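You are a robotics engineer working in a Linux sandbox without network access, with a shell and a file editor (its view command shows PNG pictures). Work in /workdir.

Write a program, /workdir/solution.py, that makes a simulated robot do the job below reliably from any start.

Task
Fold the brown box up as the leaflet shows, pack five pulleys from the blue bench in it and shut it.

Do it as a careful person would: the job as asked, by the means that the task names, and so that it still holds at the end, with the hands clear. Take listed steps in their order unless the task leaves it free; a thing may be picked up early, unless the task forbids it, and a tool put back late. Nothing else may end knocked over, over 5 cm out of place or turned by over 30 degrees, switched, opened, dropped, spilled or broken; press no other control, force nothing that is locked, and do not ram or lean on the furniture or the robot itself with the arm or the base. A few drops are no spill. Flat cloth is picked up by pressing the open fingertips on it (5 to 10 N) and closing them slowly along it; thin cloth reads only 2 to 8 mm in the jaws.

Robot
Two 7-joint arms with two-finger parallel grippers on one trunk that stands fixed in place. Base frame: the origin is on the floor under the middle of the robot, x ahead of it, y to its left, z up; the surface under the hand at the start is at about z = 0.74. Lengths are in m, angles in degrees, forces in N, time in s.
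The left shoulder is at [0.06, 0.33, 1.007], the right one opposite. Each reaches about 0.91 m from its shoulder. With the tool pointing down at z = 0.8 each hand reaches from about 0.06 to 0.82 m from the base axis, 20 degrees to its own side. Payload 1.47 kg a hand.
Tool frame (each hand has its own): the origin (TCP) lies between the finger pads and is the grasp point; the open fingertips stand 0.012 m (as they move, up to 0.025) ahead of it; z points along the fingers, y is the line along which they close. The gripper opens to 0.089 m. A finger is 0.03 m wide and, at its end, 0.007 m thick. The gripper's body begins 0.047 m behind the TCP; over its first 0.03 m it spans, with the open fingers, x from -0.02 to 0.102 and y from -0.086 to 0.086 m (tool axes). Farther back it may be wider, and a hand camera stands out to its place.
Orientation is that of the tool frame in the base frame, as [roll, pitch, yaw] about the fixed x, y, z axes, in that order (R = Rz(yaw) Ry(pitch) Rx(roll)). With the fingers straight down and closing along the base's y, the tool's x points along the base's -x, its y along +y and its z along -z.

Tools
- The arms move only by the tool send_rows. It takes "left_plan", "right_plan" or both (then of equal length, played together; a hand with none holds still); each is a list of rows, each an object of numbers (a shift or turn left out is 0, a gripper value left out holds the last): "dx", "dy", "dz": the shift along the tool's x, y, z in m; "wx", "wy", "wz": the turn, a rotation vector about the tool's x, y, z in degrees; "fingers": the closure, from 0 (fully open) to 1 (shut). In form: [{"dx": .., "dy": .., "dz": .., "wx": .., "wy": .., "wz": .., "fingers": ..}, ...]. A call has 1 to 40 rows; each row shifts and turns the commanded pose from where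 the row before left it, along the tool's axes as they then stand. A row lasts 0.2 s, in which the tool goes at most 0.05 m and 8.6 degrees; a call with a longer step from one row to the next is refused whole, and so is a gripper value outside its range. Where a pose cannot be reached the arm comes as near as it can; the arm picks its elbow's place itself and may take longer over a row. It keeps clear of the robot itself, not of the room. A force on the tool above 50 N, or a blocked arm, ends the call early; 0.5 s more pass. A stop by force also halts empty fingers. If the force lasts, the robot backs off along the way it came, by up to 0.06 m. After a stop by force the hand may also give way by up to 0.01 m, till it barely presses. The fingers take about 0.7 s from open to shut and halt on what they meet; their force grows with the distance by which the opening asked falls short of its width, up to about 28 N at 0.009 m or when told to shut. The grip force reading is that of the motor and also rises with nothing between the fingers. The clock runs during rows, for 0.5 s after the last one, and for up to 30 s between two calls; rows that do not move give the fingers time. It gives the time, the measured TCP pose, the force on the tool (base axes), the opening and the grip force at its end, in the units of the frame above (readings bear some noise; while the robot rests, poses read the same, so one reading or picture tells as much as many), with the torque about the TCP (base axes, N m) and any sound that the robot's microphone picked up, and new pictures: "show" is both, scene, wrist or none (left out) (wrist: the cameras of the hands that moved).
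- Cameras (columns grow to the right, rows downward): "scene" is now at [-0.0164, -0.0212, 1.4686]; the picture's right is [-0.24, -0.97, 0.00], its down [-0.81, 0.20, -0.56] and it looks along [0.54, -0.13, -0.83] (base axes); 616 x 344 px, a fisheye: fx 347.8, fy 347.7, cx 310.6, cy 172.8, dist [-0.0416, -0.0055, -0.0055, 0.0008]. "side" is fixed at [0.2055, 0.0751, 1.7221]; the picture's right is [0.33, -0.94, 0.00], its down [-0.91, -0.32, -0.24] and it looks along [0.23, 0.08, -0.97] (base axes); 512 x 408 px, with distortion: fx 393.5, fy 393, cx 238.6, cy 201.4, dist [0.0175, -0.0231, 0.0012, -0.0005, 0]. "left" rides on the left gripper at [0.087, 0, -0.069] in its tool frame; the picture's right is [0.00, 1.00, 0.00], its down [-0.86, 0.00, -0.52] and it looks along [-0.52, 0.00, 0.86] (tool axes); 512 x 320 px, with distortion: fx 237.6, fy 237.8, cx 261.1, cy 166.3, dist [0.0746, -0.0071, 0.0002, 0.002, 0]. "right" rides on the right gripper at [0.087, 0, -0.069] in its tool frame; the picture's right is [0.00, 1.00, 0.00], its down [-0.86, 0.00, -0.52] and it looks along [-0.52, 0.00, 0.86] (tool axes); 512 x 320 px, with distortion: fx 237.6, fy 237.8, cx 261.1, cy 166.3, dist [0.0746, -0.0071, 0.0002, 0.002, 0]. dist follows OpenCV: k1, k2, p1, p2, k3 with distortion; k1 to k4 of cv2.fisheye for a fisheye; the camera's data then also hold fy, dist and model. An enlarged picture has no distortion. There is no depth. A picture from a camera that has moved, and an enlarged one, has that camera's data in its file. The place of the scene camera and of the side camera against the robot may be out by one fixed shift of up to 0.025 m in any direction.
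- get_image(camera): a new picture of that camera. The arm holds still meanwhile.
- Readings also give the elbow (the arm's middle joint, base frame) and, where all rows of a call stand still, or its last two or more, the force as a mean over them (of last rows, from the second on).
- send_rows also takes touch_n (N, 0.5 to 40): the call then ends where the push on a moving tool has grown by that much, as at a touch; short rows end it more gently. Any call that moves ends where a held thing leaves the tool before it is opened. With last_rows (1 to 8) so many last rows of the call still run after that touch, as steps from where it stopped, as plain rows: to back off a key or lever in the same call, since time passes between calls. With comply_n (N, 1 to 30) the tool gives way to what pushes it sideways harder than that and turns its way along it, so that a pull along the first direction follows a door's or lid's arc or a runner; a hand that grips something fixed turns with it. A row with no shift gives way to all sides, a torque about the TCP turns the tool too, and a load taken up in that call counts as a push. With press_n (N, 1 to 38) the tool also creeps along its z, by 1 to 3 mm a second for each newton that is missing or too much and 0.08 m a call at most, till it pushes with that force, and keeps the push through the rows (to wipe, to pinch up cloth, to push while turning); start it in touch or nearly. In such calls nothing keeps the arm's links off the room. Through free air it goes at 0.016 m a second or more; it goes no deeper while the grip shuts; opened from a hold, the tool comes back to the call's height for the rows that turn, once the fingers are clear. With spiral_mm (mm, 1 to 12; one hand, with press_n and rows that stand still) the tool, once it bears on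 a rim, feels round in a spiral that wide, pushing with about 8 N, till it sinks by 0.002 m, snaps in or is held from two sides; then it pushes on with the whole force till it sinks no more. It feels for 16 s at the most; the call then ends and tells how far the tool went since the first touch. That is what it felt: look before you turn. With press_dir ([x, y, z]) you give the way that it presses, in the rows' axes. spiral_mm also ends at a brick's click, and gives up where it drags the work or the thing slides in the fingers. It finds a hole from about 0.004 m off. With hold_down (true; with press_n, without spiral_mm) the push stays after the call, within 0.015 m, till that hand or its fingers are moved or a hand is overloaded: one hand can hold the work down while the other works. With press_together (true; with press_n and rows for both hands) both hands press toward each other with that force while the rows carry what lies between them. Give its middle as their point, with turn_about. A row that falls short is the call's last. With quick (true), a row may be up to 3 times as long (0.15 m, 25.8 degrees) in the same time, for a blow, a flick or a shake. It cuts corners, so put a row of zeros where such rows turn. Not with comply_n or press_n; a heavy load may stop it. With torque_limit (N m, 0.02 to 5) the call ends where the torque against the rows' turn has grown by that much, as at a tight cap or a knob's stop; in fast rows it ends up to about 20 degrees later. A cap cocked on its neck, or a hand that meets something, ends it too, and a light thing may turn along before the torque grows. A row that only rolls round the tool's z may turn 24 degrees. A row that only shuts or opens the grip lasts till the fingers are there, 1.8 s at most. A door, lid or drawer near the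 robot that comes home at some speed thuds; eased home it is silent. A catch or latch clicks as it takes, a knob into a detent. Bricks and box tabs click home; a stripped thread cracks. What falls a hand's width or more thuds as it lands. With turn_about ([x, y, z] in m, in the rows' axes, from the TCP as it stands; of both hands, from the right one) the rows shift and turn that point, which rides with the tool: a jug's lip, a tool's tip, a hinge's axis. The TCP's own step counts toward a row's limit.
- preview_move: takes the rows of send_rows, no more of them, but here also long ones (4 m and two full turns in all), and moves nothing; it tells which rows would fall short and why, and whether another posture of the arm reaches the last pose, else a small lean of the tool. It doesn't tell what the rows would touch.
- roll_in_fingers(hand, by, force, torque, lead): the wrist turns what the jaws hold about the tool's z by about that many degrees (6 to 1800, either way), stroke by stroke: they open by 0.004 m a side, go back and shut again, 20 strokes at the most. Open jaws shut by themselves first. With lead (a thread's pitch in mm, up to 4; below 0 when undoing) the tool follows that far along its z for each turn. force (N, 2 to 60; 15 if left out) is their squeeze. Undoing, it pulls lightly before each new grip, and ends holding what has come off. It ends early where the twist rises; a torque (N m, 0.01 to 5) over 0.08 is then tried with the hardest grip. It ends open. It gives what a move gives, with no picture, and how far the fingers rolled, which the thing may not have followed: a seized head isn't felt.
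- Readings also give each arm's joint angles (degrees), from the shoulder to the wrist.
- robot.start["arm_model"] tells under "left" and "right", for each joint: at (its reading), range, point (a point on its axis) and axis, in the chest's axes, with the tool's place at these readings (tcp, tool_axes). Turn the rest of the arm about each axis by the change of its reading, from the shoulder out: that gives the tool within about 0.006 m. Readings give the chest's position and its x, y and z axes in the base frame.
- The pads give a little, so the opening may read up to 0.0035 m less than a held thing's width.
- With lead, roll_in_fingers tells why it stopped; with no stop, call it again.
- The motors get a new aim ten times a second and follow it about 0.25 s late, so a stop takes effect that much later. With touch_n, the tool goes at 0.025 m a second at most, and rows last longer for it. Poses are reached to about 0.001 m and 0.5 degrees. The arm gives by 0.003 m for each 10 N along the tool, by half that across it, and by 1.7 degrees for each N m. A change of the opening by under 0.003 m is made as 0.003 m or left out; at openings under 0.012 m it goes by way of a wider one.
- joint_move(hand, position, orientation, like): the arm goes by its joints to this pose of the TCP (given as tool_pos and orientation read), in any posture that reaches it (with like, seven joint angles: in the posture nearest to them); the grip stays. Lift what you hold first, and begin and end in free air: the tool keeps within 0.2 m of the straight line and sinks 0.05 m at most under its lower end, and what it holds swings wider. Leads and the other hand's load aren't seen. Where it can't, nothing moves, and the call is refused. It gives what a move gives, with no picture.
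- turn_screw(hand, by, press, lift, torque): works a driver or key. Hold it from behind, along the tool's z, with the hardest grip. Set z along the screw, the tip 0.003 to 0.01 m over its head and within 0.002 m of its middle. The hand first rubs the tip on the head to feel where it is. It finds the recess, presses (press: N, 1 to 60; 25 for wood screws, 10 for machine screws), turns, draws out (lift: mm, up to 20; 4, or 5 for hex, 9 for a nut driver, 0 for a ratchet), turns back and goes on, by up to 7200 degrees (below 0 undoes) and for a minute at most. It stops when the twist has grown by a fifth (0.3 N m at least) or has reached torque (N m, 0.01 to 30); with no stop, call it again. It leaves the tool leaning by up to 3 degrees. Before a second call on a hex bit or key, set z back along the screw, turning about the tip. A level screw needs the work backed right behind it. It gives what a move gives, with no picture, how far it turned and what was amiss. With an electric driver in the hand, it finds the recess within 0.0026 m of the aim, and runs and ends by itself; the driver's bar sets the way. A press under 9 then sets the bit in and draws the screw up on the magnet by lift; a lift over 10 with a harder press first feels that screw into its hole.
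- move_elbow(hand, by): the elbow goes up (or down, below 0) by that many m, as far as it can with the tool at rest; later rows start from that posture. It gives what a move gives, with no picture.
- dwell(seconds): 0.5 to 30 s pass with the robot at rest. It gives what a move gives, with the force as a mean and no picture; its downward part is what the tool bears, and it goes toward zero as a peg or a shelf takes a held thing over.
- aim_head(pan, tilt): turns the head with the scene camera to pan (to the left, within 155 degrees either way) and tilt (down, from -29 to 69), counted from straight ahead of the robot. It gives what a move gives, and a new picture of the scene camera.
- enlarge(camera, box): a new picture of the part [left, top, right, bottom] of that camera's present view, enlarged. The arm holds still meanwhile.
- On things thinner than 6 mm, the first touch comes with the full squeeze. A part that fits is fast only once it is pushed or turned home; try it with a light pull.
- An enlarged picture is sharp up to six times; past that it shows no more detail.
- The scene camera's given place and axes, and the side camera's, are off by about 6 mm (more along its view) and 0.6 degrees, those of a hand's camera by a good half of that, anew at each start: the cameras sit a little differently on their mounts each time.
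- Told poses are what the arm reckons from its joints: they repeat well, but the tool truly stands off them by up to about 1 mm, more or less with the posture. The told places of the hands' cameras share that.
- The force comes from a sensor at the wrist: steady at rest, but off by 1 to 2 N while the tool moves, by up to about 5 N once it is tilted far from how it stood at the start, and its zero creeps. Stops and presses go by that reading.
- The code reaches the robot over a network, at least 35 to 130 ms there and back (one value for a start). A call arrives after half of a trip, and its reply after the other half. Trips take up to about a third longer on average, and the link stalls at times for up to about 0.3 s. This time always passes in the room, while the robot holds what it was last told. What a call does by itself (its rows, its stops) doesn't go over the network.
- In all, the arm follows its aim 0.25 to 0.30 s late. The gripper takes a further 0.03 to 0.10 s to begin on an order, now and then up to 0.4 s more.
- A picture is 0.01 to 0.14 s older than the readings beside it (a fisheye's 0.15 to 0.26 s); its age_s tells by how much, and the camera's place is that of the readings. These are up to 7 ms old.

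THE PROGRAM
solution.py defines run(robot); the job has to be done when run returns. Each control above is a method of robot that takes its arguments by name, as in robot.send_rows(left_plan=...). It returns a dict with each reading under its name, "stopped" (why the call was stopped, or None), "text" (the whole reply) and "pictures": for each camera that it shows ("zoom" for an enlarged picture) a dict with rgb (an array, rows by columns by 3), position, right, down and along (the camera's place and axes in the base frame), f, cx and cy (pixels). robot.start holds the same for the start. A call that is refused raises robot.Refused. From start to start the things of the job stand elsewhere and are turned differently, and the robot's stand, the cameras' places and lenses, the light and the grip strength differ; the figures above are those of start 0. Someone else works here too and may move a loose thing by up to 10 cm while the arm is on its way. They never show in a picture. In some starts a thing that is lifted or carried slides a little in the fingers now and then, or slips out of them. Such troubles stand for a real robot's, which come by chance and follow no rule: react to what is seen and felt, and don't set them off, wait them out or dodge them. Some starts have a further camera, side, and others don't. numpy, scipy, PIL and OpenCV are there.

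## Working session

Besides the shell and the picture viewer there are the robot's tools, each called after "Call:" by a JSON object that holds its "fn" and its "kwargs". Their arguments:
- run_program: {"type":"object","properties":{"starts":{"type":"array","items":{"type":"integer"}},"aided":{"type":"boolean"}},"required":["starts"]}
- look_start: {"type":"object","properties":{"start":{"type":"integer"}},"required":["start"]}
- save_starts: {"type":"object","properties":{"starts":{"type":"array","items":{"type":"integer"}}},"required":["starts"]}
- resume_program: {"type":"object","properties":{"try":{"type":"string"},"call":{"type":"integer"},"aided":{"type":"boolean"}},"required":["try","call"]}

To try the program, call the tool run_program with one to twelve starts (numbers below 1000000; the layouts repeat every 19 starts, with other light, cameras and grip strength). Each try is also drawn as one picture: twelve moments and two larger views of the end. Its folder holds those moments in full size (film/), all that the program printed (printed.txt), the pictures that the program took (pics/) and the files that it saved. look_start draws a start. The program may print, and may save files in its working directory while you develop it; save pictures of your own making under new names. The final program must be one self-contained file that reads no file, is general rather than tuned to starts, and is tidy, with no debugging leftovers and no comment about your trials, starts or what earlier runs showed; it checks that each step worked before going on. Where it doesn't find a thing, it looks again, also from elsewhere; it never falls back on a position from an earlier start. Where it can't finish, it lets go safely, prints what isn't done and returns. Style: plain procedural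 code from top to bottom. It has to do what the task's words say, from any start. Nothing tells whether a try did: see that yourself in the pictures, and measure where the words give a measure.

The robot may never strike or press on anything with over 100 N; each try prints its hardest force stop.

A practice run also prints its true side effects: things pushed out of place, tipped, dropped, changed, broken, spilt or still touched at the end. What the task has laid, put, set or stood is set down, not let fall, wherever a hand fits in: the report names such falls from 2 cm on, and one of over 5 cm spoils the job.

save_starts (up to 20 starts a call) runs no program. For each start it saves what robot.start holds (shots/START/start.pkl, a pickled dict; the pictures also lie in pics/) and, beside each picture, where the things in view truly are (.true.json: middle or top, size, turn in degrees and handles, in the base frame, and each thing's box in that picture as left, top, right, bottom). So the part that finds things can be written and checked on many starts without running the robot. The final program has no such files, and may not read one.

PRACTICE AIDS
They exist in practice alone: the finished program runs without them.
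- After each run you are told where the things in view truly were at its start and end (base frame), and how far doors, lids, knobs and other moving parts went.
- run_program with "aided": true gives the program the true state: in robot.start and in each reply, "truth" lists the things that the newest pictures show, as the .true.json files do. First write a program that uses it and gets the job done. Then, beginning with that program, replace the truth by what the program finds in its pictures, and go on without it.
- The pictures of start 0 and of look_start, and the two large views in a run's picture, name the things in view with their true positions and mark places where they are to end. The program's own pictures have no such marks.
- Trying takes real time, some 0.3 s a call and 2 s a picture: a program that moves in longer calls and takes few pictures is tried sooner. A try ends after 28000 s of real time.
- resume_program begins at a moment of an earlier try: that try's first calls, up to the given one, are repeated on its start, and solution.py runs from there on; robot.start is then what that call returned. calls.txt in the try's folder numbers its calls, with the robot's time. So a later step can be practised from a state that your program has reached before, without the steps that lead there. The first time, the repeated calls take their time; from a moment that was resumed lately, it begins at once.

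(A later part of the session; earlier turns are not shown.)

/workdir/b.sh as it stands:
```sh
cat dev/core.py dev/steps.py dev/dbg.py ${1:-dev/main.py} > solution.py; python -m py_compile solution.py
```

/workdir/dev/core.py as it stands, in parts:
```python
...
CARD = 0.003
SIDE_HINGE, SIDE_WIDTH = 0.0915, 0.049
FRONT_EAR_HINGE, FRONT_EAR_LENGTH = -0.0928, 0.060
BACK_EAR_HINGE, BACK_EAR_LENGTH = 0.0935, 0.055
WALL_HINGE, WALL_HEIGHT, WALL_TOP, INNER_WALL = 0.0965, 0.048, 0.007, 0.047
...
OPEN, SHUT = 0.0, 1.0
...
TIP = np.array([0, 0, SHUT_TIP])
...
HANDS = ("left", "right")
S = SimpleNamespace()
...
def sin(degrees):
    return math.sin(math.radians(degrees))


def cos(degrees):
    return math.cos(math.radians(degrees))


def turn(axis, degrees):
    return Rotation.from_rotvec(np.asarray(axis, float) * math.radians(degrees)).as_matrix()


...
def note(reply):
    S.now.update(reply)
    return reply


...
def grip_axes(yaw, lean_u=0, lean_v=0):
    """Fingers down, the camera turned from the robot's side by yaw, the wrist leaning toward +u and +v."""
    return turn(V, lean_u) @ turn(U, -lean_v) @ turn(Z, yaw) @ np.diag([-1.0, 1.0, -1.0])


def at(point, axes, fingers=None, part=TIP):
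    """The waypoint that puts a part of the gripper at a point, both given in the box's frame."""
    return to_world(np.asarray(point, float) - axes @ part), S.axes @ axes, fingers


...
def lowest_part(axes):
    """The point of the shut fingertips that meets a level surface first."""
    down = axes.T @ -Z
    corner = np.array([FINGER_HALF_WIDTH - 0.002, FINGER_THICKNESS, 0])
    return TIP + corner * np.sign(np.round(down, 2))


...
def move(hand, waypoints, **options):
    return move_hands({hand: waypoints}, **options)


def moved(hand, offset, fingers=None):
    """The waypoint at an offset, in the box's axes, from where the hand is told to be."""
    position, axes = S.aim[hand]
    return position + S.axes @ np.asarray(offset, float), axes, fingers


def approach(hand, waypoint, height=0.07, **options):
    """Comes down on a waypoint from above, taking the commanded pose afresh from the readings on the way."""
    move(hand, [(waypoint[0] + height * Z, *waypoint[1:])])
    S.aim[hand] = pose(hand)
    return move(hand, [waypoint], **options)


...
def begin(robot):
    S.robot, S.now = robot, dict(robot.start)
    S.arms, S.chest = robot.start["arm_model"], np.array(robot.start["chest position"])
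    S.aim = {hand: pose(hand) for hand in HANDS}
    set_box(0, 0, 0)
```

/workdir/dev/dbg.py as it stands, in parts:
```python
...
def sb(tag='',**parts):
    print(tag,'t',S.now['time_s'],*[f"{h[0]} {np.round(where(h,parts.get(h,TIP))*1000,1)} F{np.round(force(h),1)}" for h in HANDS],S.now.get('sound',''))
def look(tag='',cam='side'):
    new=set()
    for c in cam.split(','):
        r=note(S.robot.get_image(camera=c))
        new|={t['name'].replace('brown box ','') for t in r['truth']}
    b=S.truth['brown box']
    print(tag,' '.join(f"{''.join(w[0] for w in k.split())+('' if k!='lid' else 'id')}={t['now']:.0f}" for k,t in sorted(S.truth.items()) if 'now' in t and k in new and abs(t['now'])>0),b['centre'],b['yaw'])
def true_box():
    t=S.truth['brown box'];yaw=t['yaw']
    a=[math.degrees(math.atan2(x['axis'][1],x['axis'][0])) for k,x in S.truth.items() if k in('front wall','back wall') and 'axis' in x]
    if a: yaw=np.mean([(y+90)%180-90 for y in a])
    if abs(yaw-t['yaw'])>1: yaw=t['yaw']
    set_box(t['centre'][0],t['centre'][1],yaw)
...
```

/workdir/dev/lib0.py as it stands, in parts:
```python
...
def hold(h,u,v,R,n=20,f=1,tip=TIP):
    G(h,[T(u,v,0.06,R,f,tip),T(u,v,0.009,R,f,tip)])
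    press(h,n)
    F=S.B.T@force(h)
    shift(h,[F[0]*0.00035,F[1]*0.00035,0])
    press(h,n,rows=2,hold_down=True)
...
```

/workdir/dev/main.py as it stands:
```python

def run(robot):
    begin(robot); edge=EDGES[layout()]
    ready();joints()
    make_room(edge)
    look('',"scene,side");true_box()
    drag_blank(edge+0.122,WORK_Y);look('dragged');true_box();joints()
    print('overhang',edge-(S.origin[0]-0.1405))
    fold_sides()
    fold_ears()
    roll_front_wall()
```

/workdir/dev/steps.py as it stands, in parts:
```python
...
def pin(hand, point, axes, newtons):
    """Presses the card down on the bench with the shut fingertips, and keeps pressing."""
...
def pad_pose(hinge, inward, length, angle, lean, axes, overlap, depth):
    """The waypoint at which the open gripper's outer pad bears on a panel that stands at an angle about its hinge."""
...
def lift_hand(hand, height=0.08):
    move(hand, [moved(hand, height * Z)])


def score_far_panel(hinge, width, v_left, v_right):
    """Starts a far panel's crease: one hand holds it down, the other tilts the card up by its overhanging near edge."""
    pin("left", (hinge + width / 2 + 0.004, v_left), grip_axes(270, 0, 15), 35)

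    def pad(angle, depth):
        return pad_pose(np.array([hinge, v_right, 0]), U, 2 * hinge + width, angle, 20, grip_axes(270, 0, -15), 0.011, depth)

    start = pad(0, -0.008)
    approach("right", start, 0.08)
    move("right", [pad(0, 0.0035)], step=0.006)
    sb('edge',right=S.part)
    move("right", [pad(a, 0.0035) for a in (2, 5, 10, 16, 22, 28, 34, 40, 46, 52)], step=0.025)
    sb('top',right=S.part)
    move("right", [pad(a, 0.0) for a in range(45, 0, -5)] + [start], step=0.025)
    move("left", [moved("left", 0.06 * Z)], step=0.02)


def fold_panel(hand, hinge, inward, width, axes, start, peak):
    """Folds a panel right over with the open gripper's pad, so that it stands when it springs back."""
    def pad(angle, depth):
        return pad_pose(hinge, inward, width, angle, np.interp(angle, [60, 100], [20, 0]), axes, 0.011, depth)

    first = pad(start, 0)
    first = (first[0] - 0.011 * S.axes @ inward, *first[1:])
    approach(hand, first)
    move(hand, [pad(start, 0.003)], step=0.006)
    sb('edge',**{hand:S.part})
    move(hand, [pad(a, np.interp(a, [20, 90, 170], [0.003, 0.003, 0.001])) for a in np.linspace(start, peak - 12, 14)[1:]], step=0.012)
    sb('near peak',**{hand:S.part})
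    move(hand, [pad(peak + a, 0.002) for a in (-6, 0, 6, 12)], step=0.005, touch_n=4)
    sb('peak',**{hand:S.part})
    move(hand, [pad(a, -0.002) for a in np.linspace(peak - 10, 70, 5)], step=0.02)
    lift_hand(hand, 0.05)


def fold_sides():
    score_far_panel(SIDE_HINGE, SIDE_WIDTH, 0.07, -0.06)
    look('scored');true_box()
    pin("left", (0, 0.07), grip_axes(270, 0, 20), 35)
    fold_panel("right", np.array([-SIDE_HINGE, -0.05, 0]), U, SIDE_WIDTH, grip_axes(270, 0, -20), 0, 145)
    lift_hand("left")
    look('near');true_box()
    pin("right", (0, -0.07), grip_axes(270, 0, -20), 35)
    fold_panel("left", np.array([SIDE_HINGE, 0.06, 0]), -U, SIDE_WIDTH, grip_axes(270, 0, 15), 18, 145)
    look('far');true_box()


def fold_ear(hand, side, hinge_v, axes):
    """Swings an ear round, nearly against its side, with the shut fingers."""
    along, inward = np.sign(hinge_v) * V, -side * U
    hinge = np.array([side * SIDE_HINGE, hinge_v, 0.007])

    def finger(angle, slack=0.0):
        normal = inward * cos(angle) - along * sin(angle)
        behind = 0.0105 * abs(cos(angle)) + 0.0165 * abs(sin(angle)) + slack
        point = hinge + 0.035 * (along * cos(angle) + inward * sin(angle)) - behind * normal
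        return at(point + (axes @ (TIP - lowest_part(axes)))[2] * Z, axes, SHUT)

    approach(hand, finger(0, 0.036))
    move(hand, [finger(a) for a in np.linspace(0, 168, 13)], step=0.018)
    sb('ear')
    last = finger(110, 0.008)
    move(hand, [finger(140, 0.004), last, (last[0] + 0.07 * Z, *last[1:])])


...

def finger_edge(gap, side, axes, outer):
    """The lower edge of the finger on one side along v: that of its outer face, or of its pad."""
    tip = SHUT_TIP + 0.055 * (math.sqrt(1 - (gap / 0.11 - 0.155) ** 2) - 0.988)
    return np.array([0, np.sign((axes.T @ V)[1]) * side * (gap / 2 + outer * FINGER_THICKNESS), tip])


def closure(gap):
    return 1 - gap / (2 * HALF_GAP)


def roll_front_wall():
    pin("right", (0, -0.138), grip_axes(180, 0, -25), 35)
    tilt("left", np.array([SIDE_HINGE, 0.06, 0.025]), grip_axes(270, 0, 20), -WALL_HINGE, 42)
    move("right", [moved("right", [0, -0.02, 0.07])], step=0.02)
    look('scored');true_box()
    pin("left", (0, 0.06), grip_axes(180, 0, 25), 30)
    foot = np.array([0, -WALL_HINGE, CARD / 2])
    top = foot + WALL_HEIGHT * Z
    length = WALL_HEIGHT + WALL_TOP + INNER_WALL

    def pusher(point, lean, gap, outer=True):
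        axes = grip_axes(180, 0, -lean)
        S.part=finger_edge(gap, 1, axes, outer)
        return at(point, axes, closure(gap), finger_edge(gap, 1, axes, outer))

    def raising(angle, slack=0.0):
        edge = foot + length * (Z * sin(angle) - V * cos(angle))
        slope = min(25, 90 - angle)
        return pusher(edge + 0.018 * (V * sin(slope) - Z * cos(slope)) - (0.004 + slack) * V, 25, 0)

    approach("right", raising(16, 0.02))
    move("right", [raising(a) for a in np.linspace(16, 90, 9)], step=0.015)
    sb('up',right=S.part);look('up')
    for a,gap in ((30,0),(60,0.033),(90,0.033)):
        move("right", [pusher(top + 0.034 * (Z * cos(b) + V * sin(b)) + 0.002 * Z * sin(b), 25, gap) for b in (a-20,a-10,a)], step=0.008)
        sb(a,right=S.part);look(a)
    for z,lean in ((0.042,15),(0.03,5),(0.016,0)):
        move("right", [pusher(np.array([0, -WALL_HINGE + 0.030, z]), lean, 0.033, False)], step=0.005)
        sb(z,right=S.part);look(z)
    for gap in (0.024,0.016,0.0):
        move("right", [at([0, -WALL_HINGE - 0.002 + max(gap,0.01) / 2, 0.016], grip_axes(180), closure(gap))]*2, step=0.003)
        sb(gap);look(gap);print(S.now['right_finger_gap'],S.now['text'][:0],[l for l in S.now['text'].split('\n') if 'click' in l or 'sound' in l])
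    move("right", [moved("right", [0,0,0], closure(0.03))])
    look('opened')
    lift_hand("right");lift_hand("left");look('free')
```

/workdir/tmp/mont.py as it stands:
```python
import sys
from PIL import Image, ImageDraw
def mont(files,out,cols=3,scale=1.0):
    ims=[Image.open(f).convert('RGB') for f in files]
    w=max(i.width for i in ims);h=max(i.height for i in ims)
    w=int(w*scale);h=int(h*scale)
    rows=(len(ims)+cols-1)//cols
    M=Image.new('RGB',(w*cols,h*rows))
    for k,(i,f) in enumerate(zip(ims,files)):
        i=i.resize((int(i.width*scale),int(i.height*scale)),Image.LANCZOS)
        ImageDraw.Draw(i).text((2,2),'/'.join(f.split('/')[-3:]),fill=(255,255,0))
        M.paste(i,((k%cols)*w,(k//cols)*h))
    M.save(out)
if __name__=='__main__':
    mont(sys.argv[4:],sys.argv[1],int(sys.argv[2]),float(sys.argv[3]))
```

```bash
cd /workdir
python - <<'E'
s=open('dev/steps.py').read()
a=s.index("def fold_panel"); b=s.index("def fold_sides")
s=s[:a]+'''def fold_panel(hand, hinge, inward, width, axes, start, peak):
    """Folds a panel right over with the open gripper's pad and holds it there, so that it stands when it springs back."""
    def pad(angle, depth):
        return pad_pose(hinge, inward, width, angle, np.interp(angle, [60, 100], [20, 0]), axes, 0.011, depth)

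    first = pad(start, 0)
    first = (first[0] - 0.011 * S.axes @ inward, *first[1:])
    approach(hand, first)
    move(hand, [pad(start, 0.003)], step=0.006)
    sb('edge',**{hand:S.part})
    move(hand, [pad(a, np.interp(a, [20, 90, 140], [0.003, 0.003, 0])) for a in np.linspace(start, peak, 16)[1:]], step=0.012)
    hold(6)
    sb('peak',**{hand:S.part});look('peak')
    move(hand, [pad(a, -0.002) for a in np.linspace(peak - 10, 80, 5)], step=0.02)
    lift_hand(hand, 0.05)


'''+s[b:]
s=s.replace('0, -20), 0, 145)','0, -20), 0, 161)').replace('0, 15), 18, 145)','0, 15), 18, 161)')
s=s.replace('''def score_far_panel''','''def hold(seconds):
    note(S.robot.dwell(seconds=seconds))


def score_far_panel''')
s=s.replace('''    sb('top',right=S.part)
''','''    hold(2)
    sb('top',right=S.part)
''')
a=s.index("def fold_ear("); b=s.index("def finger_edge")
s=s[:a]+'''def fold_ear(hand, side, hinge_v, axes, peak):
    """Swings an ear far round with the shut fingers and holds it there."""
    along, inward = np.sign(hinge_v) * V, -side * U
    hinge = np.array([side * SIDE_HINGE, hinge_v, 0.007])

    def finger(angle, slack=0.0):
        normal = inward * cos(angle) - along * sin(angle)
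        behind = 0.0105 * abs(cos(angle)) + 0.0165 * abs(sin(angle)) + slack
        point = hinge + 0.035 * (along * cos(angle) + inward * sin(angle)) - behind * normal
        return at(point + (axes @ (TIP - lowest_part(axes)))[2] * Z, axes, SHUT)

    approach(hand, finger(0, 0.036))
    move(hand, [finger(a) for a in np.linspace(0, peak, 12)], step=0.018)
    hold(3)
    sb('ear');look('ear')
    last = finger(80, 0.006)
    move(hand, [finger(115, 0.002), last, (last[0] + 0.07 * Z, *last[1:])])


def stand_side(hand, side, v, axes):
    """Pushes a side upright again from outside."""
    def finger(u):
        return at([side * u, v, 0.036], axes, SHUT)

    approach(hand, finger(SIDE_HINGE + 0.04), 0.05)
    move(hand, [finger(SIDE_HINGE + 0.007)], step=0.012)
    sb('stand');look('stand')
    move(hand, [finger(SIDE_HINGE + 0.02), moved(hand, [side * 0.013, 0, 0.05])])


def fold_ears():
    for side in (1, -1):
        fold_ear("left", side, BACK_EAR_HINGE, grip_axes(270, 10 * (side < 0), 15), 158)
    lift_hand("right")
    look('back ears');true_box()
    pin("left", (0, 0.135), grip_axes(270, 0, 20), 20)
    for side in (1, -1):
        fold_ear("right", side, FRONT_EAR_HINGE, grip_axes(270, 0, -15), 145)
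        stand_side("right", side, -0.05, grip_axes(270, 0, -15))
    lift_hand("left")
    look('front ears');true_box()


def tilt(hand, grip, axes, hinge_v, angle):
    """Pinches a standing panel and tilts the card by it about a crease whose far panel the other hand holds down."""
    hinge = np.array([0, hinge_v, CARD / 2])
    sense = np.sign(grip[1] - hinge_v)

    def held(a):
        rotation = turn(U, sense * a)
        return at(hinge + rotation @ (grip - hinge), rotation @ axes, SHUT)

    approach(hand, at(grip, axes, 0.35))
    move(hand, [held(0)])
    print('pinch',S.now[hand+'_finger_gap']);sb('pinch')
    move(hand, [held(a) for a in np.linspace(0, angle, 9)[1:]], step=0.025)
    hold(4)
    sb('tilt');look('tilt')
    move(hand, [held(a) for a in np.linspace(angle, angle / 2, 4)[1:]], step=0.03)
    other = HANDS[hand == "left"]
    move(other, [moved(other, [0, -sense * 0.01, 0.02]), moved(other, [0, -sense * 0.02, 0.08])], step=0.02)
    move(hand, [held(a) for a in np.linspace(angle / 2, 0, 4)[1:]], step=0.03)
    move(hand, [at(grip, axes, 0.35)])
    lift_hand(hand, 0.06)


'''+s[b:]
s=s.replace('''    move("right", [moved("right", [0, -0.02, 0.07])], step=0.02)
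''','')
s=s.replace("raising(16, 0.02)","raising(19, 0.02)").replace("np.linspace(16, 90, 9)","np.linspace(19, 90, 9)")
s=s.replace('''        move("right", [at([0, -WALL_HINGE - 0.002 + max(gap,0.01) / 2, 0.016], grip_axes(180), closure(gap))]*2, step=0.003)
''','''        try:
            move("right", [at([0, -WALL_HINGE - 0.002 + max(gap,0.01) / 2, 0.016], grip_axes(180), closure(gap))]*2, step=0.003)
        except Failed as e: print(e)
''')
open('dev/steps.py','w').write(s)
E
cat > dev/m2.py <<'E'

def run(robot):
    begin(robot); look('',"side,scene");true_box()
    fold_sides()
    fold_ears()
    roll_front_wall()
E
sh b.sh dev/m2.py
```

```text
(no output)
```

Call:
{"fn": "resume_program", "kwargs": {"try": "024_start0", "call": 30, "aided": true}}

```text
start 0: the program crashed; ended at 243 s after 132 calls; force stops 0; side effects: parts box is still touched; parts box inner is still touched; picture: runs/030_start0/film.png
truly, at the start (base frame, m): brown box middle [0.485, 0.201, 0.741], turned 1.0 degrees; pulley middle [0.38, -0.144, 0.749], turned -88.0 degrees; brown box inside top [0.485, 0.203, 0.743], turned 1.0 degrees; pulley middle [0.361, -0.007, 0.749], turned -87.0 degrees; pulley middle [0.502, -0.148, 0.749], turned -13.0 degrees; pulley middle [0.45, -0.025, 0.749], turned -40.0 degrees; pulley middle [0.542, -0.063, 0.749], turned 5.0 degrees; brown box left side middle [0.369, 0.2, 0.741], turned to 0.0 degrees (shut 90.0, open 0.0); brown box inner wall middle [0.487, 0.026, 0.741], turned to 0.0 degrees (shut 90.0, open 0.0); brown box left front ear middle [0.371, 0.077, 0.741], turned to -0.0 degrees (shut 90.0, open 0.0); brown box front wall middle [0.486, 0.081, 0.741], turned to -0.0 degrees (shut 90.0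, open 0.0); brown box left back ear middle [0.368, 0.32, 0.741], turned to 0.0 degrees (shut 90.0, open 0.0); brown box back wall middle [0.483, 0.322, 0.741], turned to -0.0 degrees (shut 90.0, open 0.0); brown box wall top middle [0.487, 0.053, 0.741], turned to -0.0 degrees (shut 90.0, open 0.0); brown box right side middle [0.601, 0.203, 0.741], turned to 0.0 degrees (shut 90.0, open 0.0); brown box right front ear middle [0.602, 0.08, 0.741], turned to -0.0 degrees (shut 90.0, open 0.0)
truly, at the end (base frame, m): brown box middle [0.403, 0.181, 0.741], turned 1.0 degrees; pulley middle [0.322, -0.21, 0.749], turned -87.0 degrees; brown box inside top [0.403, 0.182, 0.743], turned 1.0 degrees; pulley middle [0.591, -0.139, 0.749], turned -41.0 degrees; pulley middle [0.549, -0.219, 0.749], turned 85.0 degrees; pulley middle [0.38, -0.144, 0.749], turned -88.0 degrees; pulley middle [0.502, -0.148, 0.749], turned -13.0 degrees; brown box wall top middle [0.405, 0.088, 0.791], turned to 59.0 degrees (shut 90.0, open 0.0); brown box inner wall middle [0.404, 0.113, 0.802], turned to 8.1 degrees (shut 90.0, open 0.0); brown box front wall middle [0.405, 0.085, 0.766], turned to 91.3 degrees (shut 90.0, open 0.0); brown box back wall middle [0.4, 0.301, 0.743], turned to 2.7 degrees (shut 90.0, open 0.0); brown box right front ear middle [0.47, 0.093, 0.769], turned to 99.0 degrees (shut 90.0, open 0.0); brown box right back ear middle [0.468, 0.277, 0.769], turned to 86.4 degrees (shut 90.0, open 0.0); brown box left front ear middle [0.339, 0.09, 0.769], turned to 98.9 degrees (shut 90.0, open 0.0); brown box left back ear middle [0.333, 0.274, 0.768], turned to 85.5 degrees (shut 90.0, open 0.0); brown box right side middle [0.497, 0.183, 0.765], turned to 83.1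 degrees (shut 90.0, open 0.0)
truly, parts that move: brown box left side turns from 90 (shut) to 0 (open) degrees: 0 at the start, 0 to 152.5 on the way, 80.8 at the end; brown box inner wall turns from 90 (shut) to 0 (open) degrees: 0 at the start, 0 to 15.5 on the way, 8.1 at the end; brown box left front ear turns from 90 (shut) to 0 (open) degrees: -0 at the start, -50.9 to 135.6 on the way, 98.9 at the end; brown box front wall turns from 90 (shut) to 0 (open) degrees: -0 at the start, -0.7 to 92.8 on the way, 91.3 at the end; brown box left back ear turns from 90 (shut) to 0 (open) degrees: 0 at the start, -50.8 to 150.3 on the way, 85.5 at the end; brown box back wall turns from 90 (shut) to 0 (open) degrees: -0 at the start, -0 to 19.4 on the way, 2.7 at the end; brown box wall top turns from 90 (shut) to 0 (open) degrees: -0 at the start, -0 to 67.9 on the way, 59 at the end; brown box right side turns from 90 (shut) to 0 (open) degrees: 0 at the start, -0.1 to 145.2 on the way, 83.1 at the end
8, 0.741] 1.0
30 t 229.1 l [-0.4 54.2  3.2] F[ 0.6 -2.4 31.2] r [  0.7 -80.2  80.4] F[-0.3 -3.6  3. ] 
30 bw=3 fw=92 iw=11 lbe=86 lfe=104 rbe=86 rfe=104 rs=81 wt=13 [0.403, 0.18, 0.741] 1.0
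60 t 230.6 l [-0.4 54.3  3.2] F[ 0.1 -2.5 30.5] r [  2.1 -67.4  71.2] F[ 0.7 -2.7  5.7] 
60 bw=3 fw=93 iw=12 lbe=86 lfe=107 rbe=86 rfe=108 rs=81 wt=25 [0.403, 0.18, 0.741] 1.0
90 t 232.0 l [-0.4 54.4  3.2] F[ 0.2 -2.5 31.2] r [  2.6 -61.6  57.6] F[-0.2 -2.5  9.8] 
90 bw=3 fw=93 iw=11 lbe=86 lfe=106 rbe=86 rfe=106 rs=81 wt=40 [0.403, 0.18, 0.741] 1.0
0.042 t 233.7 l [-0.4 54.4  3.2] F[ 0.1 -2.6 31. ] r [  2.7 -67.7  45. ] F[ 0.5 -4.4  7.3] 
0.042 bw=3 fw=92 iw=6 lbe=86 lfe=105 ls=80 rbe=86 rfe=105 rs=80 wt=35 [0.403, 0.18, 0.741] 1.0
0.03 t 234.8 l [-0.2 54.7  3.2] F[ 0.3 -2.3 31.3] r [  2.8 -66.9  35.8] F[-0.8 -5.5 11.4] 
0.03 bw=3 fw=93 iw=10 lbe=86 lfe=106 ls=80 rbe=86 rfe=106 rs=80 wt=47 [0.403, 0.18, 0.741] 1.0
0.016 t 236.4 l [-0.2 54.7  3.2] F[ 0.9 -2.  30.4] r [  3.4 -66.3  26.2] F[-1.9 -7.3 18.1] 
0.016 bw=3 fw=92 iw=16 lbe=86 lfe=106 rbe=86 rfe=106 rs=81 wt=55 [0.403, 0.18, 0.741] 1.0
0.024 t 238.3 l [-0.2 54.8  3.2] F[ 0.2 -2.  30.9] r [  3.4 -86.5  25.8] F[-0.8 -6.1 16.7] 
0.024 bw=3 fw=92 iw=15 lbe=86 lfe=106 rbe=86 rfe=106 rs=83 wt=61 [0.403, 0.181, 0.741] 1.0
0.0333  []
0.016 t 239.7 l [-0.2 54.8  3.2] F[ 0.2 -2.  31.2] r [  3.6 -87.6  25.7] F[ 0.3 -1.3 14.1] 
0.016 bw=3 fw=90 iw=14 lbe=86 lfe=105 rbe=86 rfe=104 rs=83 wt=64 [0.403, 0.181, 0.741] 1.0
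0.0333  []
0.0 t 240.8 l [-0.2 54.8  3.2] F[ 0.1 -2.  30.9] r [  3.4 -88.8  25.3] F[ 0.9  1.4 12.9] 
0.0 bw=3 fw=88 iw=12 lbe=86 lfe=102 rbe=86 rfe=102 rs=83 wt=68 [0.403, 0.181, 0.741] 1.0
0.0333  []
Traceback (most recent call last):
  File "solution.py", line 518, in run
    roll_front_wall()
    ~~~~~~~~~~~~~~~^^
  File "solution.py", line 467, in roll_front_wall
    move("right", [moved("right", [0,0,0], closure(0.03))])
    ~~~~^^^^^^^^^^^^^^^^^^^^^^^^^^^^^^^^^^^^^^^^^^^^^^^^^^^
  File "solution.py", line 148, in move
    return move_hands({hand: waypoints}, **options)
  File "solution.py", line 140, in move_hands
    raise Failed(short[0] if short else reply["stopped"])
<run_path>.Failed: stopped in row 1 (right hand): the held thing left the tool; the commanded pose is now the measured one
```

```bash
cd /workdir && head -34 runs/030_start0/printed.txt
```

```text
  [0.404, 0.184, 0.742] 0.0
edge t 62.6 l [121.3  56.4   6.1] F[-0.7 -3.1 36.3] r [-134.6  -60.2   -9.6] F[ 0.2 -0.1 -0.1] 
top t 67.9 l [121.4  56.3   6.3] F[ 0.  -3.2 36.4] r [-46.8 -60.4 173.6] F[-3.3 -0.9  0.1] 
scored bw=2 fw=0 lbe=0 ls=1 rbe=1 rs=16 [0.403, 0.183, 0.741] 0.0
edge t 82.4 l [-0.8 58.   7.4] F[-0.5 -0.9 34.5] r [-135.2  -50.    -9.2] F[-1.1  0.2 -0.3] 
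peak t 92.7 l [-0.3 58.1  7.4] F[ 0.2 -0.3 33.7] r [-57.  -49.2  20.1] F[-3.7 -3.2 10.2] 
peak bw=2 fw=0 lbe=-51 lfe=-51 ls=152 rbe=1 rs=16 [0.404, 0.184, 0.741] 0.0
near bw=2 fw=0 lbe=-24 lfe=-24 ls=88 rbe=1 rs=16 [0.402, 0.184, 0.741] 0.0
edge t 107.3 l [135.3  59.6   8.4] F[ 3.4 -0.9  0.3] r [  1.9 -55.9   7.5] F[ 0.3  0.7 34.9] 
peak t 117.5 l [63.  59.7 23.2] F[ 3.4 -1.2 10.2] r [  1.7 -55.9   7.5] F[ 0.1  0.7 35.1] 
peak bw=2 fw=0 lfe=-24 ls=88 rbe=-25 rfe=-25 rs=145 [0.403, 0.186, 0.741] 0.0
far bw=2 fw=0 lfe=-24 ls=88 rbe=-10 rfe=-10 rs=85 [0.403, 0.186, 0.741] 0.0
ear t 129.8 l [63.3 65.8  9.1] F[-0.8  0.2  0.1] r [  0.1 -57.9   7.5] F[ 0.   0.5 35.4] 
ear bw=2 fw=0 lfe=-24 ls=88 rbe=152 rfe=-10 rs=81 [0.403, 0.186, 0.741] 0.0
ear t 140.9 l [-63.4  68.4  10.7] F[ 0.1 -0.  -0.2] r [  0.1 -57.9   7.5] F[ 0.   0.4 35.3] 
ear bw=2 fw=0 lbe=150 lfe=-24 ls=87 rfe=-10 rs=81 [0.403, 0.186, 0.741] 0.0
back ears bw=2 lbe=86 lfe=-24 ls=86 rfe=-10 rs=81 [0.4, 0.179, 0.741] 0.0
ear t 160.7 l [ -0.1 122.7   7.3] F[-1.6 -1.6 21.5] r [ 57.4 -75.4  10.1] F[-0.5 -0.3  0.2] 
ear bw=1 lbe=86 lid=0 rbe=86 rfe=139 rlw=1 rs=83 [0.4, 0.179, 0.743] 0.0
stand t 167.5 l [ -0.4 122.9   7.7] F[-1.7 -0.8 20.2] r [101.5 -50.6  36.3] F[ 4.4 -0.5  0.5] 
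stand bw=1 fw=-1 lbe=86 rbe=86 rfe=79 rlw=1 rs=92 [0.398, 0.179, 0.743] -1.0
ear t 180.4 l [ -0.3 122.9   7.7] F[-2.5 -0.4 19.6] r [-56.6 -74.6  10.1] F[0.5 0.1 0.2] 
ear bw=1 fw=-1 lbe=86 lfe=136 ls=86 rbe=86 [0.398, 0.179, 0.743] -1.0
stand t 185.7 l [  1.  124.1   7.6] F[-0.5  1.3 18.4] r [-100.5  -51.9   35. ] F[-3.9 -2.3  0.9] 
stand bw=0 fw=-1 lbe=86 lfe=77 llw=0 ls=92 rbe=86 [0.403, 0.18, 0.742] 1.0
front ears bw=1 fw=-1 lbe=86 lfe=77 llw=0 ls=89 lid=-1 rbe=86 rs=85 [0.402, 0.18, 0.742] 1.0
pinch 0.0032
pinch t 199.7 l [91.8 60.2 25.5] F[ 1.3 -0.5  1.6] r [   1.2 -131.7    3. ] F[-0.3  3.8 36.2] 
tilt t 206.5 l [ 91.1   8.3 123.2] F[-0.8  2.9 -1.9] r [   1.  -131.3    2.9] F[-0.2  4.3 35.9] 
tilt bw=3 fw=41 iw=0 lfe=79 ls=84 rbe=86 rfe=86 rs=90 wt=1 [0.402, 0.158, 0.805] 2.0
scored bw=3 fw=16 iw=0 lbe=86 lfe=76 rbe=86 rfe=79 rlw=1 rs=85 wt=0 [0.403, 0.18, 0.741] 1.0
up t 227.5 l [-0.3 54.1  3.2] F[ 0.1 -2.8 31.3] r [   0.7 -101.2   85.8] F[-0.  -1.5  0.7] 
up bw=3 fw=84 iw=6 lbe=86 lfe=88 rbe=86 rfe=88 rs=81 wt=7 [0.403, 0.18, 0.741] 1.0
30 t 229.1 l [-0.4 54.2  3.2] F[ 0.6 -2.4 31.2] r [  0.7 -80.2  80.4] F[-0.3 -3.6  3. ] 
```

```bash
cd /workdir && ls runs/030_start0/pics | grep side.png | tail -11 | tr '\n' ' '; python - <<'E'
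from PIL import Image
import glob
fs=sorted(glob.glob('runs/030_start0/pics/*_side.png'))[-10:-1]
W=Image.new('RGB',(1500,1500))
for i,f in enumerate(fs):
    im=Image.open(f)
    W.paste(im.crop((200,150,300,250)).resize((500,500),Image.LANCZOS),((i%3)*500,(i//3)*500))
W.save('tmp/a.png')
E
tail -32 runs/030_start0/calls.txt | tr '\n' ';'
```

```text
164_side.png 174_side.png 176_side.png 178_side.png 181_side.png 183_side.png 185_side.png 187_side.png 189_side.png 191_side.png 193_side.png 131 211.0 s send_rows;132 212.4 s send_rows;133 213.6 s send_rows;134 213.8 s get_image;135 217.0 s send_rows;136 218.0 s send_rows;137 219.9 s send_rows;138 220.7 s send_rows;139 221.8 s send_rows;140 222.8 s send_rows;141 223.8 s send_rows;142 227.5 s send_rows;143 227.6 s get_image;144 229.1 s send_rows;145 229.2 s get_image;146 230.6 s send_rows;147 230.7 s get_image;148 232.0 s send_rows;149 232.1 s get_image;150 233.7 s send_rows;151 233.8 s get_image;152 234.8 s send_rows;153 234.9 s get_image;154 236.4 s send_rows;155 236.5 s get_image;156 238.3 s send_rows;157 238.4 s get_image;158 239.7 s send_rows;159 239.8 s get_image;160 240.8 s send_rows;161 240.9 s get_image;162 243.1 s send_rows;
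```

View /workdir/tmp/a.png

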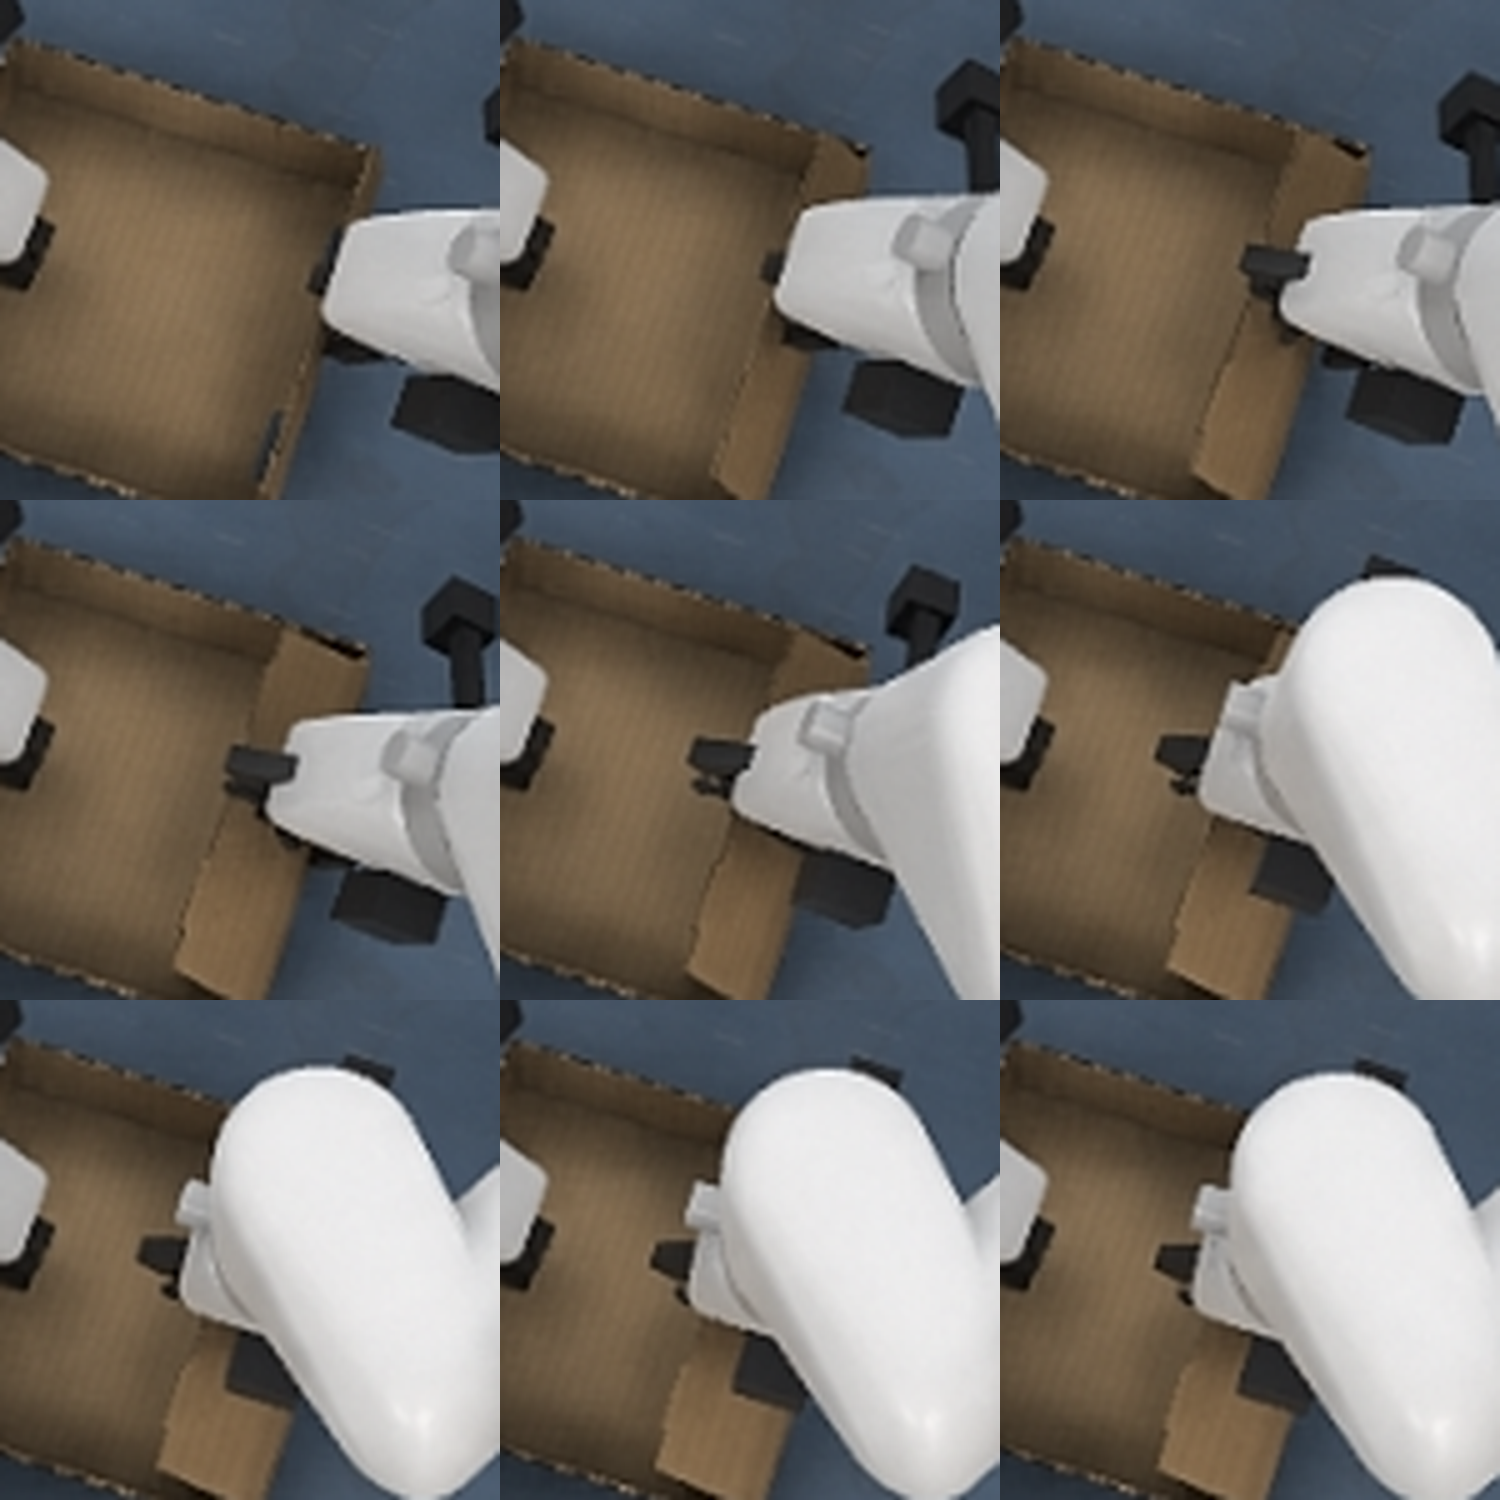

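```bash
cd /workdir && cat > dev/m2.py <<'E'

def run(robot):
    begin(robot); look('',"side,scene");true_box()
    top = np.array([0, -WALL_HINGE, CARD / 2+WALL_HEIGHT])
    def pusher(point, lean, gap, outer=True):
        axes = grip_axes(180, 0, -lean)
        S.part=finger_edge(gap, 1, axes, outer)
        return at(point, axes, closure(gap), finger_edge(gap, 1, axes, outer))
    for a in range(10,101,10):
        move("right", [pusher(top + 0.040 * (Z * cos(a) + V * sin(a)) + 0.002 * Z * sin(a), 25, 0)], step=0.004)
        sb(a,right=S.part);look(a,'side,right')
E
sh b.sh dev/m2.py
```

```text
(no output)
```

Call:
{"fn": "resume_program", "kwargs": {"try": "030_start0", "call": 143, "aided": true}}

```text
start 0: the program ran to its end; ended at 241 s after 32 calls; force stops 0; side effects: parts box is still touched; parts box inner is still touched; picture: runs/031_start0/film.png
truly, at the start (base frame, m): brown box middle [0.485, 0.201, 0.741], turned 1.0 degrees; pulley middle [0.38, -0.144, 0.749], turned -88.0 degrees; brown box inside top [0.485, 0.203, 0.743], turned 1.0 degrees; pulley middle [0.361, -0.007, 0.749], turned -87.0 degrees; pulley middle [0.502, -0.148, 0.749], turned -13.0 degrees; pulley middle [0.45, -0.025, 0.749], turned -40.0 degrees; pulley middle [0.542, -0.063, 0.749], turned 5.0 degrees; brown box left side middle [0.369, 0.2, 0.741], turned to 0.0 degrees (shut 90.0, open 0.0); brown box inner wall middle [0.487, 0.026, 0.741], turned to 0.0 degrees (shut 90.0, open 0.0); brown box left front ear middle [0.371, 0.077, 0.741], turned to -0.0 degrees (shut 90.0, open 0.0); brown box front wall middle [0.486, 0.081, 0.741], turned to -0.0 degrees (shut 90.0, open 0.0); brown box left back ear middle [0.368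, 0.32, 0.741], turned to 0.0 degrees (shut 90.0, open 0.0); brown box back wall middle [0.483, 0.322, 0.741], turned to -0.0 degrees (shut 90.0, open 0.0); brown box wall top middle [0.487, 0.053, 0.741], turned to -0.0 degrees (shut 90.0, open 0.0); brown box right side middle [0.601, 0.203, 0.741], turned to 0.0 degrees (shut 90.0, open 0.0); brown box right front ear middle [0.602, 0.08, 0.741], turned to -0.0 degrees (shut 90.0, open 0.0)
truly, at the end (base frame, m): brown box middle [0.403, 0.181, 0.741], turned 1.0 degrees; pulley middle [0.322, -0.21, 0.749], turned -87.0 degrees; brown box inside top [0.403, 0.182, 0.743], turned 1.0 degrees; pulley middle [0.591, -0.139, 0.749], turned -41.0 degrees; pulley middle [0.549, -0.219, 0.749], turned 85.0 degrees; pulley middle [0.38, -0.144, 0.749], turned -88.0 degrees; pulley middle [0.502, -0.148, 0.749], turned -13.0 degrees; brown box inner wall middle [0.404, 0.114, 0.793], turned to 47.7 degrees (shut 90.0, open 0.0); brown box wall top middle [0.405, 0.088, 0.792], turned to 44.2 degrees (shut 90.0, open 0.0); brown box front wall middle [0.405, 0.085, 0.766], turned to 92.0 degrees (shut 90.0, open 0.0); brown box back wall middle [0.4, 0.301, 0.743], turned to 2.7 degrees (shut 90.0, open 0.0); brown box right back ear middle [0.469, 0.277, 0.769], turned to 86.4 degrees (shut 90.0, open 0.0); brown box left back ear middle [0.332, 0.274, 0.769], turned to 85.5 degrees (shut 90.0, open 0.0); brown box right front ear middle [0.471, 0.096, 0.769], turned to 103.1 degrees (shut 90.0, open 0.0); brown box left front ear middle [0.338, 0.093, 0.769], turned to 103.2 degrees (shut 90.0, open 0.0); brown box right side middle [0.497, 0.183, 0.765], turned to 82.2 degrees (shut 90.0, open 0.0)
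truly, parts that move: brown box left side turns from 90 (shut) to 0 (open) degrees: 0 at the start, 0 to 152.5 on the way, 83.7 at the end; brown box inner wall turns from 90 (shut) to 0 (open) degrees: 0 at the start, 0 to 47.7 on the way, 47.7 at the end; brown box left front ear turns from 90 (shut) to 0 (open) degrees: -0 at the start, -50.9 to 135.6 on the way, 103.2 at the end; brown box front wall turns from 90 (shut) to 0 (open) degrees: -0 at the start, -0.7 to 92.7 on the way, 92 at the end; brown box left back ear turns from 90 (shut) to 0 (open) degrees: 0 at the start, -50.8 to 150.3 on the way, 85.5 at the end; brown box back wall turns from 90 (shut) to 0 (open) degrees: -0 at the start, -0 to 19.4 on the way, 2.7 at the end; brown box wall top turns from 90 (shut) to 0 (open) degrees: -0 at the start, -0 to 53.3 on the way, 44.2 at the end; brown box right side turns from 90 (shut) to 0 (open) degrees: 0 at the start, -0.1 to 145.2 on the way, 82.2 at the end
 bw=3 fw=84 iw=6 lbe=86 lfe=88 rbe=86 rfe=88 rs=81 wt=7 [0.403, 0.18, 0.741] 1.0
10 t 229.1 l [-0.  54.4  3.4] F[ 0.2 -2.4 31. ] r [  0.3 -90.4  89. ] F[-0.1 -1.4  0. ] 
10 bw=3 fw=90 iw=6 lbe=86 lfe=90 rbe=86 rfe=90 rs=81 wt=6 [0.403, 0.18, 0.741] 1.0
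20 t 230.4 l [-0.1 54.4  3.4] F[ 0.2 -2.8 31.2] r [  0.2 -83.6  87.9] F[ 0.9 -2.4  1. ] 
20 bw=3 fw=91 iw=9 lbe=86 lfe=91 rbe=86 rfe=91 rs=81 wt=10 [0.403, 0.18, 0.741] 1.0
30 t 231.7 l [-0.1 54.6  3.4] F[-0.  -2.3 31.1] r [ -0.1 -77.5  86.1] F[ 0.3 -3.3  2.4] 
30 bw=3 fw=92 iw=11 lbe=86 lfe=104 rbe=86 rfe=105 rs=81 wt=13 [0.403, 0.18, 0.741] 1.0
40 t 233.0 l [-0.1 54.7  3.4] F[-0.  -2.2 31. ] r [ -0.1 -71.6  83.1] F[-0.2 -3.1  3.8] 
40 bw=3 fw=93 iw=13 lbe=86 lfe=106 rbe=86 rfe=106 rs=81 wt=20 [0.403, 0.18, 0.741] 1.0
50 t 234.3 l [-0.1 54.7  3.4] F[ 0.5 -2.2 31. ] r [  0.1 -66.3  79.1] F[ 0.1 -2.6  4.2] 
50 bw=3 fw=93 iw=13 lbe=86 lfe=106 rbe=86 rfe=106 rs=81 wt=30 [0.403, 0.18, 0.741] 1.0
60 t 235.5 l [-0.1 54.7  3.4] F[ 0.1 -1.9 31.1] r [ -0.1 -61.3  73.8] F[-0.3 -1.6  4.7] 
60 bw=3 fw=93 iw=13 lbe=86 lfe=105 rbe=86 rfe=106 rs=81 wt=41 [0.403, 0.18, 0.741] 1.0
70 t 236.8 l [-0.1 54.8  3.4] F[ 0.4 -2.4 30.6] r [  0.1 -57.9  68.2] F[ 0.1 -0.7  5.9] 
70 bw=3 fw=92 iw=13 lbe=86 lfe=103 rbe=86 rfe=104 rs=81 wt=52 [0.403, 0.18, 0.741] 1.0
80 t 238.1 l [-0.1 54.8  3.4] F[-0.  -1.8 31. ] r [  0.1 -56.3  64.6] F[-1.6 -3.4 10.6] 
80 bw=3 fw=92 iw=20 lbe=86 lfe=104 rbe=86 rfe=104 rs=81 wt=53 [0.403, 0.181, 0.741] 1.0
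90 t 239.4 l [-0.1 54.8  3.4] F[ 0.9 -2.  30.3] r [  0.1 -55.8  59.2] F[-2.4 -5.3 14.9] 
90 bw=3 fw=92 iw=42 lbe=86 lfe=104 rbe=86 rfe=103 rs=82 wt=46 [0.403, 0.181, 0.741] 1.0
100 t 240.7 l [-0.1 54.8  3.4] F[ 0.1 -1.8 30.5] r [  0.  -55.6  57.2] F[-5.  -7.7 23. ] 
100 bw=3 fw=92 iw=48 lbe=86 lfe=103 rbe=86 rfe=103 rs=82 wt=44 [0.403, 0.181, 0.741] 1.0
```

```bash
cd /workdir && head -6 runs/031_start0/printed.txt; python tmp/mont.py tmp/a.png 3 1.1 $(ls runs/031_start0/pics/*_right.png | tail -9)
```

```text
 bw=3 fw=84 iw=6 lbe=86 lfe=88 rbe=86 rfe=88 rs=81 wt=7 [0.403, 0.18, 0.741] 1.0
10 t 229.1 l [-0.  54.4  3.4] F[ 0.2 -2.4 31. ] r [  0.3 -90.4  89. ] F[-0.1 -1.4  0. ] 
10 bw=3 fw=90 iw=6 lbe=86 lfe=90 rbe=86 rfe=90 rs=81 wt=6 [0.403, 0.18, 0.741] 1.0
20 t 230.4 l [-0.1 54.4  3.4] F[ 0.2 -2.8 31.2] r [  0.2 -83.6  87.9] F[ 0.9 -2.4  1. ] 
20 bw=3 fw=91 iw=9 lbe=86 lfe=91 rbe=86 rfe=91 rs=81 wt=10 [0.403, 0.18, 0.741] 1.0
30 t 231.7 l [-0.1 54.6  3.4] F[-0.  -2.3 31.1] r [ -0.1 -77.5  86.1] F[ 0.3 -3.3  2.4] 
```

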